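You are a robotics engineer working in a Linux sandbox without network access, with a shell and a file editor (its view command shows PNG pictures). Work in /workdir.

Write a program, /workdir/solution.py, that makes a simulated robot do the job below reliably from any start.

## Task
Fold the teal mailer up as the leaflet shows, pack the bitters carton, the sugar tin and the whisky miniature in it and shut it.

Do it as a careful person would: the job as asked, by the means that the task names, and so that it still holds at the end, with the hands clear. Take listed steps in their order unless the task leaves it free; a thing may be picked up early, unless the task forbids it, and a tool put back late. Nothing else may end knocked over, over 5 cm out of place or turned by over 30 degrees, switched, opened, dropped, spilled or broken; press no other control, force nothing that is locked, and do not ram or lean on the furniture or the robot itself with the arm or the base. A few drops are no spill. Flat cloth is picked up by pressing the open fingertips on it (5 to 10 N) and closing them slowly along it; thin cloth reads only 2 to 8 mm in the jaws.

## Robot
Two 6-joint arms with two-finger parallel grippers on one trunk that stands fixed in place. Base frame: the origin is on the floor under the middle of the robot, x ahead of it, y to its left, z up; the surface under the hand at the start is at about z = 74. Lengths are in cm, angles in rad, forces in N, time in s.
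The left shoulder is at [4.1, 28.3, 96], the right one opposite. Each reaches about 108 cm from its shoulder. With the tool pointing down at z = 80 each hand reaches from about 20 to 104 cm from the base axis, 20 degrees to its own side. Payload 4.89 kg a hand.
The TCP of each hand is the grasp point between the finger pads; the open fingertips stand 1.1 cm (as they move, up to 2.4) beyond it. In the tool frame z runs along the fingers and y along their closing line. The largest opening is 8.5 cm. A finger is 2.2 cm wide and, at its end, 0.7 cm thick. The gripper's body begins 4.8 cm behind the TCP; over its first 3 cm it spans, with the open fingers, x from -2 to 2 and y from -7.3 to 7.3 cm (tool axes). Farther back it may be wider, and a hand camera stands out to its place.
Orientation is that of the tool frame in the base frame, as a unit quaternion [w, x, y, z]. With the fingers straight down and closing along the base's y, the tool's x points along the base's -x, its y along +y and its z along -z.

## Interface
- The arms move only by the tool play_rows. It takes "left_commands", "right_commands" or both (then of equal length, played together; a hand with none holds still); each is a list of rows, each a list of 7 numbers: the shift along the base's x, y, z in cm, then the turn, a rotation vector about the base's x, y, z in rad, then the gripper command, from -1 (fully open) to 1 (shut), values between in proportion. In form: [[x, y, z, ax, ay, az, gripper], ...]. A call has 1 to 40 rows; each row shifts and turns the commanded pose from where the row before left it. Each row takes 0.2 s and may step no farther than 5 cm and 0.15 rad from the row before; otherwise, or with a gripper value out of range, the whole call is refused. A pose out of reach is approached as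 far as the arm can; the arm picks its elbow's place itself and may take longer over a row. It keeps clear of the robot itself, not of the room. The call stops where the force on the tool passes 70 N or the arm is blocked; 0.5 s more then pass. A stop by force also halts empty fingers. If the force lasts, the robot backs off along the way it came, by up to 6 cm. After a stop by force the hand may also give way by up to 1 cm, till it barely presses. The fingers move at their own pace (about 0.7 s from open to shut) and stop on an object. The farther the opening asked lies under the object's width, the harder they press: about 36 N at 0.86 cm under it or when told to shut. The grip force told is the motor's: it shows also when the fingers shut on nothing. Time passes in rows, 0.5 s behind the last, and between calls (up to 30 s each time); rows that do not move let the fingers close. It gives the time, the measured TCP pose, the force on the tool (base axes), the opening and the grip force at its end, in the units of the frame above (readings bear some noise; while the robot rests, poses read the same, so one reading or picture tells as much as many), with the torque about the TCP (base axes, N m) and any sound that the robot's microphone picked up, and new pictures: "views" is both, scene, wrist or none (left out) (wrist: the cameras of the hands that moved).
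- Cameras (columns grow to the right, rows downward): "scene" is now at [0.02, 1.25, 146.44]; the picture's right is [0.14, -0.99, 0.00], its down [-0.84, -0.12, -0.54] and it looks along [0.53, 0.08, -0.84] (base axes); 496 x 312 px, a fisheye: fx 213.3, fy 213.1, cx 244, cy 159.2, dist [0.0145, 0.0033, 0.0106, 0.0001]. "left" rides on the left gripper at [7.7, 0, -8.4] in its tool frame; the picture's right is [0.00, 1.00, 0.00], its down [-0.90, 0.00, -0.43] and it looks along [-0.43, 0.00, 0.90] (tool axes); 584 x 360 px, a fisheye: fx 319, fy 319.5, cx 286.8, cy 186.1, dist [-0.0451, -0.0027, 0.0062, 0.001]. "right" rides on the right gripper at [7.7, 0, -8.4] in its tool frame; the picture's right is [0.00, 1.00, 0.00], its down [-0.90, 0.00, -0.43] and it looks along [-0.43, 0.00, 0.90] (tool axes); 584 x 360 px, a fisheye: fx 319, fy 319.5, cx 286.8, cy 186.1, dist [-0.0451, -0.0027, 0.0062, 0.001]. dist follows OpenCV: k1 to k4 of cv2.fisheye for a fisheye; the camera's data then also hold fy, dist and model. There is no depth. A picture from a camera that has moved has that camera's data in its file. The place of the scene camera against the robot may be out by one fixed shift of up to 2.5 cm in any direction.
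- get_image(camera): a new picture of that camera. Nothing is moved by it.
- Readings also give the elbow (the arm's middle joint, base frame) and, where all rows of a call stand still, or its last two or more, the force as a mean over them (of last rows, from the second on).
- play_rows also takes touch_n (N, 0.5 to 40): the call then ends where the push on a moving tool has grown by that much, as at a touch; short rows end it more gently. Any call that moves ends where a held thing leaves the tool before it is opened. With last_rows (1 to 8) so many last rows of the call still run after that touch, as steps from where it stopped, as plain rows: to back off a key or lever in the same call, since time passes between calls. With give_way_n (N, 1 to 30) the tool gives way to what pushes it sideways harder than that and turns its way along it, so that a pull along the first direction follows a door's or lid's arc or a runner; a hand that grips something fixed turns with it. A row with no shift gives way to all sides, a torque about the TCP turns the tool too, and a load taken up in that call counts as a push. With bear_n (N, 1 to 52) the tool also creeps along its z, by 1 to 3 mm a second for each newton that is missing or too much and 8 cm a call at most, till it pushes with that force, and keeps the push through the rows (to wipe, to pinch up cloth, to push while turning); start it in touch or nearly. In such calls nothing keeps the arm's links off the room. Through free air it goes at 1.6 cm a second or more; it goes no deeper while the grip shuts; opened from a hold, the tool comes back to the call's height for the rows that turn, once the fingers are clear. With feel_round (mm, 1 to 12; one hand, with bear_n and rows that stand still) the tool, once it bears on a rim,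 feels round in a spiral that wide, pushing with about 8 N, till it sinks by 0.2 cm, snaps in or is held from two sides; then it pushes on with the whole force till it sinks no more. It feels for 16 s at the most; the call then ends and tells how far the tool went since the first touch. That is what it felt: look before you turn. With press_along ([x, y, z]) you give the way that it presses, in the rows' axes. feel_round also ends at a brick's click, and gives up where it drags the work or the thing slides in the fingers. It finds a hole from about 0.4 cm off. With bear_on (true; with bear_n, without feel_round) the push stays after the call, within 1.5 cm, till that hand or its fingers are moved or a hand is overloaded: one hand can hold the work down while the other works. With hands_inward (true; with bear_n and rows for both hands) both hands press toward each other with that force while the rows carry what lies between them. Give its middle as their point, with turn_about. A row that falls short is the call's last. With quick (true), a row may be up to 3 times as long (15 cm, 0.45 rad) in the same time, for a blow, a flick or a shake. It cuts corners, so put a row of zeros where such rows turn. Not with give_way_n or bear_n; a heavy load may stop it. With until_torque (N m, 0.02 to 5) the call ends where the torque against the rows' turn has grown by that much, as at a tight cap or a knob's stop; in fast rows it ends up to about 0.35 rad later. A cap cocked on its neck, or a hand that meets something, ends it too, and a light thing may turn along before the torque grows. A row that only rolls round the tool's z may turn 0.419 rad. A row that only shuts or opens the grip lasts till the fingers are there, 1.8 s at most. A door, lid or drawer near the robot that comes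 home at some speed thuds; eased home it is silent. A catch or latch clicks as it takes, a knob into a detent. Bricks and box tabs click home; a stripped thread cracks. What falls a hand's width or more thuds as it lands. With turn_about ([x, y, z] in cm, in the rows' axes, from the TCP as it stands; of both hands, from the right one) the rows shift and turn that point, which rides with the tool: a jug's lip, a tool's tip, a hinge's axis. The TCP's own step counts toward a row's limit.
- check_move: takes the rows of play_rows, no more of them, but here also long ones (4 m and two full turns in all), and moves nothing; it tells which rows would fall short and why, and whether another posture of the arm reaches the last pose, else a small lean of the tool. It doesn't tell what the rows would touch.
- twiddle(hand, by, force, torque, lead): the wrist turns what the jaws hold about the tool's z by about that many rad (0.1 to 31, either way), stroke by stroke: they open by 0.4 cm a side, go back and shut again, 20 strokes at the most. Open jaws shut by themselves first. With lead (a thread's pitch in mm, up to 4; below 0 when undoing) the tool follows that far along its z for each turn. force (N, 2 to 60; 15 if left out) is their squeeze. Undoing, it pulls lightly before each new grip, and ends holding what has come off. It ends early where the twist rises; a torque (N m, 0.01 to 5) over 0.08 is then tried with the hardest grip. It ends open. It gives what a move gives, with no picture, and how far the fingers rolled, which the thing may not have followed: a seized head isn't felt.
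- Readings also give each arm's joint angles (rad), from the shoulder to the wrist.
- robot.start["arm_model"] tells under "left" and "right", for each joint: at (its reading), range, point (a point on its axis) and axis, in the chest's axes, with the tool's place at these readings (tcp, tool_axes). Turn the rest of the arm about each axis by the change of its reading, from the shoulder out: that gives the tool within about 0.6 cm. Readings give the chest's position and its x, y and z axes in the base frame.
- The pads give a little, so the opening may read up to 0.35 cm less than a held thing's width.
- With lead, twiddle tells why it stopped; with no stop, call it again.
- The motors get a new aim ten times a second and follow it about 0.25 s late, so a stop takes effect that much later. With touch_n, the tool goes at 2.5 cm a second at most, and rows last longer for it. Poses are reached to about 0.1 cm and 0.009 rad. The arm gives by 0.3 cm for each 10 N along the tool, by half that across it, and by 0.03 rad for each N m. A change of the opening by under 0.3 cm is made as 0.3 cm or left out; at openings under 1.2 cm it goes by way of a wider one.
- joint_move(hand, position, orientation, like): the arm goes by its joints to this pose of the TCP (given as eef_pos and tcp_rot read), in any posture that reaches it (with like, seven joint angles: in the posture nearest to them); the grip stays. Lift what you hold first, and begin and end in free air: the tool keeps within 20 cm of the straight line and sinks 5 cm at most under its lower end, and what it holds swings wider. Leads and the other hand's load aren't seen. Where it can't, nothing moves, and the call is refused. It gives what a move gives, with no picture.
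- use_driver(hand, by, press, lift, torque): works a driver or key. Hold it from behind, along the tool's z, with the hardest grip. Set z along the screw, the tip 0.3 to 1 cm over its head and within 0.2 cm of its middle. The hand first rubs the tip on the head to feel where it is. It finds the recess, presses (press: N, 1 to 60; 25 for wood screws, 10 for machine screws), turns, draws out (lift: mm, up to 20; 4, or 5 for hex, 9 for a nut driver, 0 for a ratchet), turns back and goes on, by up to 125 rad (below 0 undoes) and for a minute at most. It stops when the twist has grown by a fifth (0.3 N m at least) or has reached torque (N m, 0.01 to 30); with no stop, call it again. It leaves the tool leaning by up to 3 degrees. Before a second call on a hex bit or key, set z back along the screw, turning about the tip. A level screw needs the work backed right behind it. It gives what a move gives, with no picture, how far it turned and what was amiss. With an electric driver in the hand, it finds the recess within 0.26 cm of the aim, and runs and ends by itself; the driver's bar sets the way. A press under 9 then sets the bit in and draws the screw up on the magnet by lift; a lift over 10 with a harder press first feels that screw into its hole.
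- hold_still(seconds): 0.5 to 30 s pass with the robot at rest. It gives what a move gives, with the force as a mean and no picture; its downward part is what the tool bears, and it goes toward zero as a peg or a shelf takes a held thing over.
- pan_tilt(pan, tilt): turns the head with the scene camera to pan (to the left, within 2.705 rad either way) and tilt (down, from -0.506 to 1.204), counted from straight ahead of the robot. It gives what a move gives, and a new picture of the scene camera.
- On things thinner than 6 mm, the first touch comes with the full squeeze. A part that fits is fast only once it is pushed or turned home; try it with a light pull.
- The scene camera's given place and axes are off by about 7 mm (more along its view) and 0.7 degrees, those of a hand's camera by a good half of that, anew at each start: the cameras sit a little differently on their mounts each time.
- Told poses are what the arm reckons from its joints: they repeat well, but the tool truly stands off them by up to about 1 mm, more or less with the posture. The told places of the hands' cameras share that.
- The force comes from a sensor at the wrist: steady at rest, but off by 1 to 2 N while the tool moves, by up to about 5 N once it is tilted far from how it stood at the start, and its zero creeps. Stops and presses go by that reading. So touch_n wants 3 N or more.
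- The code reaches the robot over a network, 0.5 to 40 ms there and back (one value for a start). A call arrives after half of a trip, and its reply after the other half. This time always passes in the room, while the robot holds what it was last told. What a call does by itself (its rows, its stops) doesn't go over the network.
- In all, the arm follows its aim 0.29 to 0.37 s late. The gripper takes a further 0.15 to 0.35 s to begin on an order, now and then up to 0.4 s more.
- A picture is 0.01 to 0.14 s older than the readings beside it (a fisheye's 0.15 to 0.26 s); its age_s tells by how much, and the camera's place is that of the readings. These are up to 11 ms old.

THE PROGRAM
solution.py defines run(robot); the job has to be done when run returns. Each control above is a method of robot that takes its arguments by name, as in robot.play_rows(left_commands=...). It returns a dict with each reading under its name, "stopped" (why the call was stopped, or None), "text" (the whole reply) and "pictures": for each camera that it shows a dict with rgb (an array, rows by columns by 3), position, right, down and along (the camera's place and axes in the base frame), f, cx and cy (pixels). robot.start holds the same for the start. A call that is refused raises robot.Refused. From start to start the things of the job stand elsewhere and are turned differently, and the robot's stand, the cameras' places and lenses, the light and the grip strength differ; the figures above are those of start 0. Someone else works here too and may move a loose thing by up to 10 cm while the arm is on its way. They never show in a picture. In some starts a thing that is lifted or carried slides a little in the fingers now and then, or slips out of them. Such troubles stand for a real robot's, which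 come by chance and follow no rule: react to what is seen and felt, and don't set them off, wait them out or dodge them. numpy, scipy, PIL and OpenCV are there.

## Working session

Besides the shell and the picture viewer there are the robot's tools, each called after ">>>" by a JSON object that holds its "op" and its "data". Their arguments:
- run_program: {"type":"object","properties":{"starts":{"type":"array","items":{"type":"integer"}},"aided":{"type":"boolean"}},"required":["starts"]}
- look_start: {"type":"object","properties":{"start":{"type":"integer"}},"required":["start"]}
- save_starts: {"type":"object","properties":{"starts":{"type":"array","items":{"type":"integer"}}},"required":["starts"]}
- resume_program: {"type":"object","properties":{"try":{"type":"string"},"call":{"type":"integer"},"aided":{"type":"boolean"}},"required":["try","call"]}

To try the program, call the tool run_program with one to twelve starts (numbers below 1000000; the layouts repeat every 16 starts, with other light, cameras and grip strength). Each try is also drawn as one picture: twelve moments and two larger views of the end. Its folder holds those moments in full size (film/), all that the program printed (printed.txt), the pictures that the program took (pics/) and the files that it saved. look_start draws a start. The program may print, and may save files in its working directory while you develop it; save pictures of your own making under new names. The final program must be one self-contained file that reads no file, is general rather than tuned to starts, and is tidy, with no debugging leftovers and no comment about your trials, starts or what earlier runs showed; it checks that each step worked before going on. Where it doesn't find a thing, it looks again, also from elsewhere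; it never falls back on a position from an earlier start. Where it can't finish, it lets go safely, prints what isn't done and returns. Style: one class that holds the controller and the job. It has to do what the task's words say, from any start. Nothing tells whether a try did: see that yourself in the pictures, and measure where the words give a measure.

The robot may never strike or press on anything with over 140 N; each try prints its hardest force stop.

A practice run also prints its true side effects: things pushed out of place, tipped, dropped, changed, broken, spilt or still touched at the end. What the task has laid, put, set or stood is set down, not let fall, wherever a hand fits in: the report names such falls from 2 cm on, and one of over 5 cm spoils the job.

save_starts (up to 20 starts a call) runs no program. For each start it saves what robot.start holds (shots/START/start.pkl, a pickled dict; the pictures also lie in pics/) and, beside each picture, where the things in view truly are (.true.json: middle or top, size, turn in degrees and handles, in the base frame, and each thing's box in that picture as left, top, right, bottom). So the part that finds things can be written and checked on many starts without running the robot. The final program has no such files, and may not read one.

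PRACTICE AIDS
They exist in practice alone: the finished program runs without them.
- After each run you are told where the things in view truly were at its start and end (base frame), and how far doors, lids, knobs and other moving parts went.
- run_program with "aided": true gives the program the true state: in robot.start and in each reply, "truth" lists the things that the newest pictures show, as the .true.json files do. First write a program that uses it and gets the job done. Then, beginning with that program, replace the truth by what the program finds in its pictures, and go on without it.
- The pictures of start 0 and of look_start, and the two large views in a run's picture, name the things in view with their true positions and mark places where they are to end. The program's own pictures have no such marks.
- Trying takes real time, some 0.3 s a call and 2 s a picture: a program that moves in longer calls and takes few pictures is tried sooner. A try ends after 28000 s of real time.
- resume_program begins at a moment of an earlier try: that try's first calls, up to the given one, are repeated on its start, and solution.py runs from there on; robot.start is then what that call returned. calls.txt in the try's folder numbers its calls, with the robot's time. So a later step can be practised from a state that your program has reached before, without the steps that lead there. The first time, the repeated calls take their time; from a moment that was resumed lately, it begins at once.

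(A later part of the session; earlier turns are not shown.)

View /workdir/tmp/slip61.png

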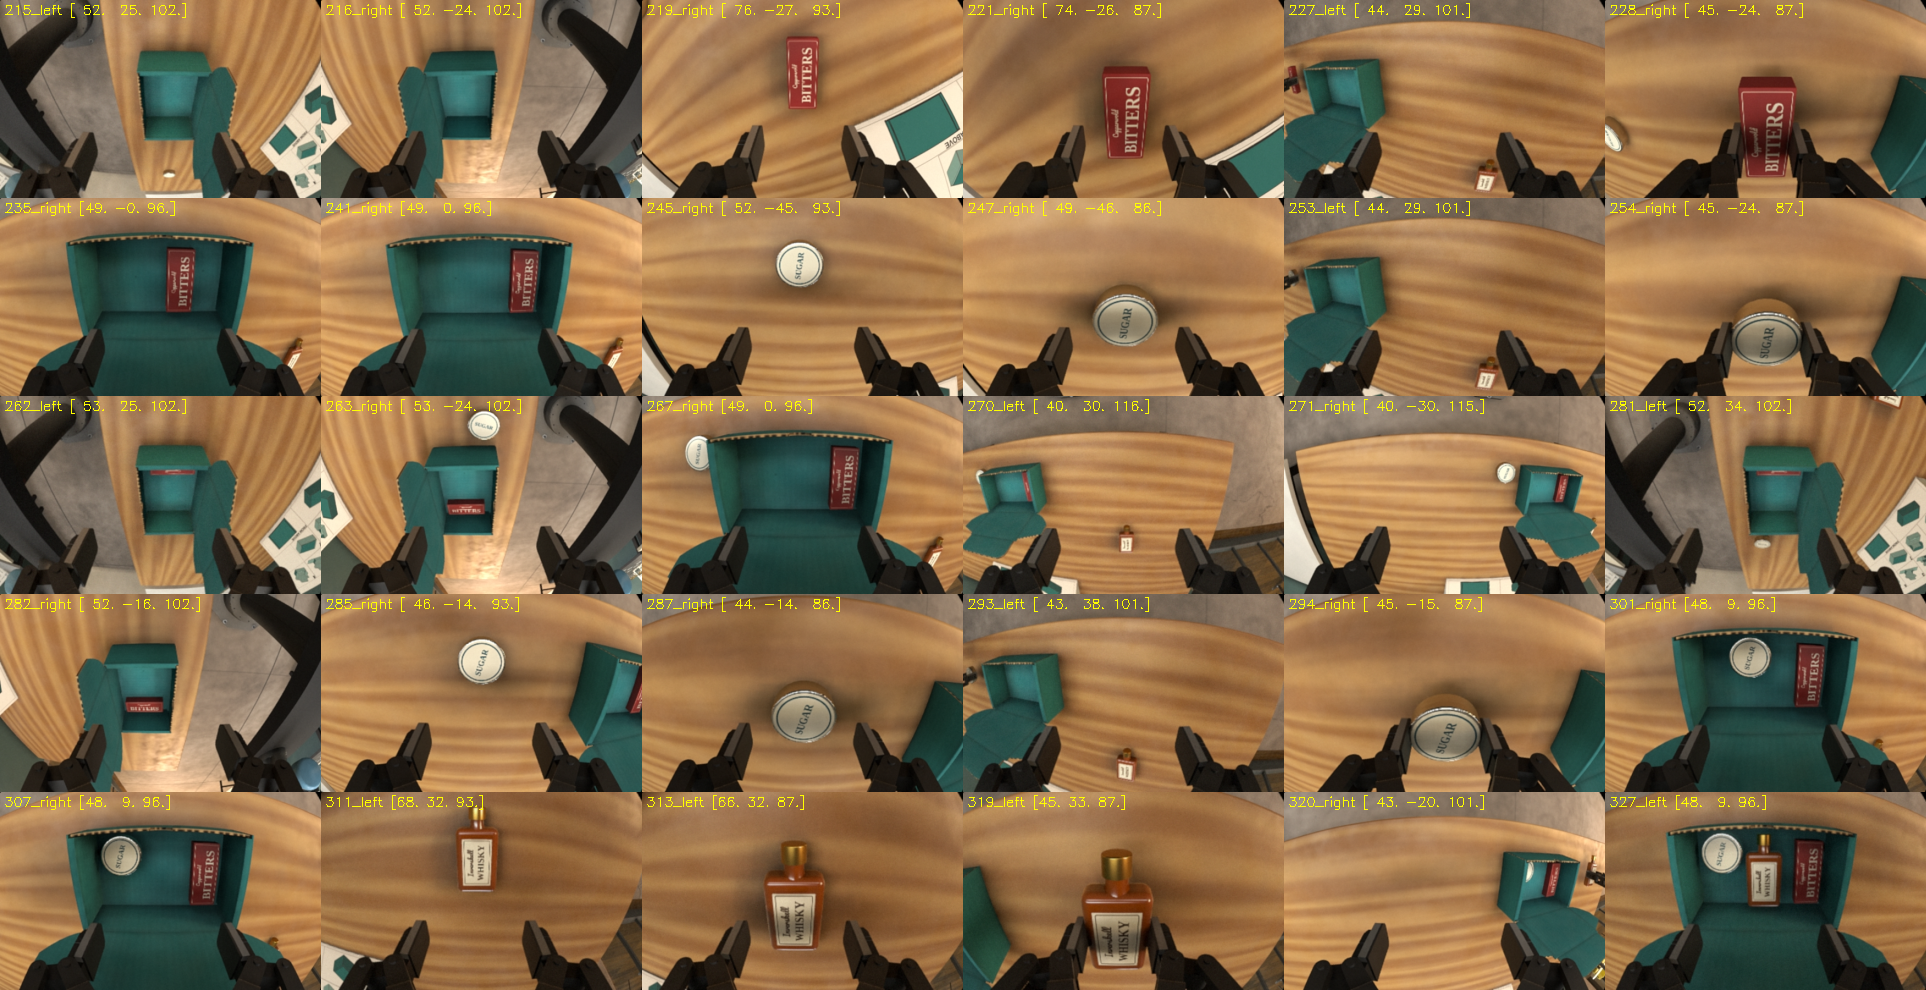

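```bash
cd /workdir && grep -n "def pack" -A125 solution.py | sed -n 1,190p
```

```text
790:    def pack(self, name):
791-        """Lay a thing in the mailer, as near its wall as the hand fits, and push it on to make room for the next."""
792-        side, at = RIGHT, None
793-        if name in self.taken:
794-            self.move({hand: [self.standby(hand)] for hand in HAND})
795-            at = self.inside(side, name)
796-            if at is None:
797-                self.move({side: [self.standby(side)]})
798-                self.things.pop(name, None)
799-        if at is None:
800-            side = self.lay_in(name)
801-            at = self.inside(side, name)
802-        if name == CARTON and at is not None:
803-            self.mirror = 1 if at[0] < 0 else -1
804-        rest = self.mirror * THINGS[name]["rest"]
805-        way = np.sign(rest) * (name != MINIATURE)
806-        for gap in (0.35, 1.2):
807-            if at is None or way * (rest - at[0]) < 0.55:
808-                break
809-            x, y = np.array([at[0] - way * gap, rest]) - way * (self.width(name) / 2 + 1.3), np.clip(at[1], -3, 1)
810-            self.move({side: [self.at([x[0], y, 12]), self.at([x[0], y, 7.5])]}, wait=2)
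811-            if not self.touch(side, [0, 0, -6.8], step=0.5):
812-                self.move({side: [self.at([x[1], y, 0.7])]}, step=0.4, wait=2)
813-            self.move({side: [self.shifted(side, [-way * 0.4, 0, 0]), self.shifted(side, [-way * 0.4, 0, 10])]}, step=3)
814-            at = self.inside(side, name)
815-        self.move({side: [self.standby(side)]})
816-        return at is not None
817-
818-    def lay_in(self, name):
819-        """Carry a thing to the mailer's side, see how it sits in the fingers, and lift it over the wall."""
820-        thing = THINGS[name]
821-        side = self.pick(name)
822-        self.carry(self.skirt(side, self.aim[side], GRASP + LIFT)[::-1], wait=3)
823-        pictures = self.pictures()
824-        self.locate(pictures)
825-        hand = self.measured(side)
826-        held = self.examine(name, pictures[list(self.mounts).index(HAND[side])], hand, (16, 16), hand[2] - GRASP, 0.5)
827-        ahead = thing["ahead"] if held is None else turned(hand[:2] - held[:2], -hand[5])[0]
828-        x, y = self.mirror * thing["drop"][0], min(thing["drop"][1] + ahead, 1.6)
829-        corners = [side * 18, ahead - 0.8, 8.3], [x, ahead - 0.3, 8.3], [x, y, 8.2], [x, y, 5.8], [x, y, 3.4], [x, y, CARD + GRASP]
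830-        *way, end = [self.at(corner, (0, -STOOP), 0, self.aim[side][6]) for corner in corners]
831-        self.taken.add(name)
832-        self.carry(way, wait=1)
833-        self.set_down(end)
834-        return side
835-
836-    # ------------------------------------------------------------------- folding
837-    def slide(self, goal):
838-        """Slide the blank to a place, with both hands pressing on it."""
839-        for _ in range(14):
840-            miss = goal - self.box
841-            if abs(miss[0]) < 0.6 and abs(miss[1]) < 3 and abs(wrap(miss[2])) < 1.5:
842-                return
843-            start, (end, quarter) = self.box, stroke(self.box, goal, self.edge)
844-            points = PRESS_POINTS[quarter % 2]
845-            points = dict(zip(HAND, points[np.argsort(-turned(points, start[2])[:, 1])]))
846-            roll = wrap(start[2] - SQUARE - 90 * quarter)
847-
848-            def presser(side, share, z):
849-                place = start + (share + SLIP[quarter % 2] * (share - 0.5)) * (end - start)
850-                return np.array([*(place[:2] + turned(points[side], place[2])), z, 0, 0, roll + place[2] - start[2], OPEN])
851-
852-            self.move({side: [presser(side, 0, TABLE + z) for z in (5, 0.7)] for side in HAND})
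853-            self.move({side: [presser(side, 0, TABLE + 0.2)] for side in HAND}, step=0.3, wait=4, bear_n=SLIDE_FORCE, press_along=[0, 0, -1])
854-            self.move({side: [presser(side, share, self.aim[side][2]) for share in np.linspace(0, 1, 7)[1:]] for side in HAND},
855-                      step=2, bear_n=SLIDE_FORCE, press_along=[0, 0, -1])
856-            self.move({side: [self.shifted(side, [0, 0, 8])] for side in HAND})
857-            self.box = end
858-            if not self.look():
859-                break
860-        raise RuntimeError("the blank does not come to its place")
861-
862-    def fold_back_wall(self):
863-        self.slide(self.station(8))
864-        self.raise_back_wall()
865-        self.crease_back_wall()
866-        self.folds.update({("back ear", side): -12 for side in HAND}, back=88)
867-        return self.look() and self.folds["back"] > 82
868-
869-    def fold_front_wall(self):
870-        self.slide(self.station(2.8))
871-        self.raise_front_wall()
872-        self.folds.update({("front ear", side): -7 for side in HAND}, front=85)
873-        return self.look("front") and self.folds["front"] > 72
874-
875-    def raise_back_wall(self):
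876-        """Tip the blank over the table's edge to get a finger under the lid, then swing the lid over."""
877-        def presser(y, z, lean):
878-            return self.at([2.5, y, z], (0, -lean), 0, OPEN, (1.1, 0))
879-
880-        def fork(point, angle=0):
881-            opening = np.interp(angle, [20, 80], [OPEN, 3])
882-            bearing = np.interp(angle, [20, 70], [20, 0])
883-            lean = -62 * np.array([np.cos(np.radians(bearing)), np.sin(np.radians(bearing))])
884-            return self.at(point, lean, bearing - 0.85 * angle, opening, (0, opening / 2))
885-
886-        def behind(angle):
887-            a = np.radians(angle)
888-            gap = 0.3 + 0.9 * max(0, np.cos(a))
889-            return fork([-5.6, 5.66 + 20 * np.cos(a) + gap * np.sin(a), 20 * np.sin(a) - gap * np.cos(a)], angle)
890-
891-        dip = (11 + self.edge - self.box[0]) * np.tan(np.radians(16))
892-        self.move({RIGHT: [presser(-11, 8, 30), presser(-11, 1, 30)], LEFT: [fork([-14, 25.5, 10]), fork([-14, 25.5, 2.2])]})
893-        self.move({RIGHT: [presser(-11, CARD - dip, 30)]}, step=0.3, wait=2)
894-        self.move({LEFT: [fork([-5.6, 25.5, 2.2])]}, step=2)
895-        self.move({RIGHT: [presser(-11, 0.8, 30), presser(-9, 2.5, 35), presser(-4, 2.5, 45), presser(-4, 1.2, 45)]}, step=1)
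896-        self.hold_down(RIGHT, 25)
897-        path = [behind(angle) for angle in np.linspace(12, 129, 14)]
898-        self.move({LEFT: path}, step=3, wait=15)
899-        self.move({LEFT: path[:5:-1]}, step=4)
900-        self.move({LEFT: [self.shifted(LEFT, [-13, 0, 0])]})
901-
902-    def behind_back_wall(self, side, angle, radius, x=7.0, off=0.0):
903-        """The pose in which a fingertip, reaching in from one side, backs the back wall at this angle."""
904-        cos, sin = np.cos(np.radians(angle)), np.sin(np.radians(angle))
905-        gap = 0.14 + 1.3 * sin + max(2.2 * cos, -0.8 * cos)
906-        bearing = np.radians(np.interp(angle, [90, 140], [17, 0]))
907-        lean = np.interp(angle, [120, 143], [60, 38]) * np.array([side * np.cos(bearing), np.sin(bearing)])
908-        point = [side * x, 5.66 + off + radius * cos + gap * sin, radius * sin - gap * cos]
909-        return self.at(point, lean, side * np.degrees(bearing))
910-
911-    def crease_back_wall(self):
912-        """Press the back wall down so far that it springs back upright."""
913-        def weight(z):
914-            return self.at([18, 0, z], (20, 0), 90, OPEN)
915-
```

```bash
cd /workdir && sed -n 186,202p runs/061_start61/calls.txt; ls runs/061_start61/film; grep -n -E "open\(|pickle|truth|imwrite|\.save\(|start [0-9]|TODO|debug" solution.py; grep -n "^class \|^def run\|^import\|^from" solution.py; sed -n 1,75p solution.py
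```

```text
186 380.9 s get_image
187 386.7 s play_rows
188 386.7 s get_image
189 388.4 s play_rows
190 388.4 s get_image
191 390.1 s play_rows
192 392.1 s play_rows
193 393.9 s play_rows
194 394.9 s play_rows
195 398.3 s play_rows
196 398.4 s get_image
197 398.4 s get_image
198 398.4 s get_image
199 402.0 s play_rows
200 403.8 s play_rows
201 405.0 s play_rows
202 406.6 s play_rows
00_0s.png
01_24s.png
02_64s.png
03_100s.png
04_139s.png
05_221s.png
06_300s.png
07_434s.png
08_473s.png
09_525s.png
10_603s.png
11_658s.png
4:from the middle of its base, and Z up from the table. A place is [x, y, turn] on the table. A hand's pose is
7:from contextlib import suppress
9:import cv2
10:import numpy as np
11:from scipy.optimize import least_squares
12:from scipy.spatial.transform import Rotation as Rot
338:class Job:
1157:def run(robot):
"""Fold the teal mailer, pack three things in it and shut it.

Lengths are in cm and angles in degrees. In the mailer's frame X runs to its right and Y toward its lid,
from the middle of its base, and Z up from the table. A place is [x, y, turn] on the table. A hand's pose is
[fingertip x, y, z, lean toward x, lean toward y, roll, opening], in the base frame.
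"""
from contextlib import suppress

import cv2
import numpy as np
from scipy.optimize import least_squares
from scipy.spatial.transform import Rotation as Rot

LEFT, RIGHT = -1, 1
HAND = {LEFT: "left", RIGHT: "right"}
DOWN = Rot.from_matrix(np.diag([-1.0, 1.0, -1.0]))
OPEN = 8.5
LONGEST_ROW = 4.7
TABLE = 74.0
CARD = 0.28
SQUARE = -90.0  # the mailer's turn when its front faces the robot
GRASP = 0.55  # height of the fingertips over the underside of a held thing
LIFT = 2.6  # how high things are carried over the table
STOOP = 5.0  # lean of a hand that holds a thing, which keeps its wrist off the upright lid
MOUNT_DOUBT = {"left": [0.4] * 6, "right": [0.4] * 6, "scene": [2, 2, 2, 0.7, 0.7, 0.7]}


def mirrored(half):
    return half + [(-x, y) for x, y in reversed(half)]


def block(low, high, half):
    return mirrored([(half, low), (half, high)])


def bar(low, high, half):
    return [(y, x) for x, y in block(low, high, half)]


# The flat blank: panel -> its parent, a point of its hinge, the way out from there, its outline.
PANELS = {
    "base": (None, (0, 0), (0, 0), block(-5.66, 5.66, 9.33)),
    "front": ("base", (0, -5.66), (0, -1), mirrored([(0.4, -11.1), (0.9, -11.5), (1.1, -12.03), (8.98, -12.03), (8.98, -5.66)])),
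    "back": ("base", (0, 5.66), (0, 1), block(5.66, 12.13, 8.98)),
    "lid": ("back", (0, 12.13), (0, 1), block(12.13, 23.1, 8.2)),
    "flap": ("lid", (0, 23.1), (0, 1), mirrored([(7.65, 23.1), (7.65, 27), (7.0, 28.3), (5.6, 28.87)])),
}
RIGHT_PANELS = {
    "front ear": ("front", [(8.98, -5.96), (8.98, -11.88), (11.75, -11.66), (14.1, -10.35), (14.1, -5.96)]),
    "back ear": ("back", [(8.98, 5.96), (14.1, 5.96), (14.1, 10.35), (11.75, 11.66), (8.98, 11.88)]),
    "wing": ("lid", [(8.2, 12.4), (10.4, 13.1), (12.2, 14.8), (13.7, 17), (13.7, 20.4), (8.2, 22.4)]),
    "outer": ("base", [(9.33, -5.66), (15.83, -5.66), (15.83, 5.66), (9.33, 5.66)]),
    "top": ("outer", [(15.83, -5.33), (16.5, -5.33), (16.5, 5.33), (15.83, 5.33)]),
    "inner": ("top", [(16.5, -5.33), (22.65, -5.03), (22.65, 5.03), (16.5, 5.33)]),
}
PANELS.update({
    (name, side): (parent if parent in PANELS else (parent, side), (side * outline[0][0], 0), (side, 0),
                   [(side * x, y) for x, y in outline][::side])
    for side in HAND for name, (parent, outline) in RIGHT_PANELS.items()})

# period: the turn after which a thing looks the same; parts: its colours, from the top one down; match: what they score
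# in a clear picture; ahead: where it is gripped along its length; drop, rest: where it is set down and pushed to in the mailer.
TIN, CARTON, MINIATURE = "sugar tin", "bitters carton", "whisky miniature"
DISC = [(2.5 * np.cos(a), 2.5 * np.sin(a)) for a in np.arange(24) * np.pi / 12]
BOTTLE = [bar(-4.7, 2.4, 2.1), bar(2.4, 4.8, 0.7)]
THINGS = {
    MINIATURE: dict(length=9.6, width=4.4, height=2.1, period=360, match=0.72, ahead=0.9, drop=(-0.4, 0.3), rest=-0.4,
                    parts={"cream": [bar(-3.7, 1.55, 1.5)], "amber": BOTTLE}),
    CARTON: dict(length=8.5, width=3.4, height=1.8, period=180, match=0.79, ahead=0, drop=(-2.6, 0.2), rest=-5.9,
                 parts={"red": [bar(-4.25, 4.25, 1.7)]}),
    TIN: dict(length=5.2, width=5.2, height=1.8, period=1, match=0.93, ahead=0, drop=(1.9, -2.1), rest=4.95, parts={"cream": [DISC]}),
}
# What is different about a thing that has tumbled over in a fall.
TUMBLED = {
    MINIATURE: dict(match=0.8, parts={"amber": BOTTLE}),
```

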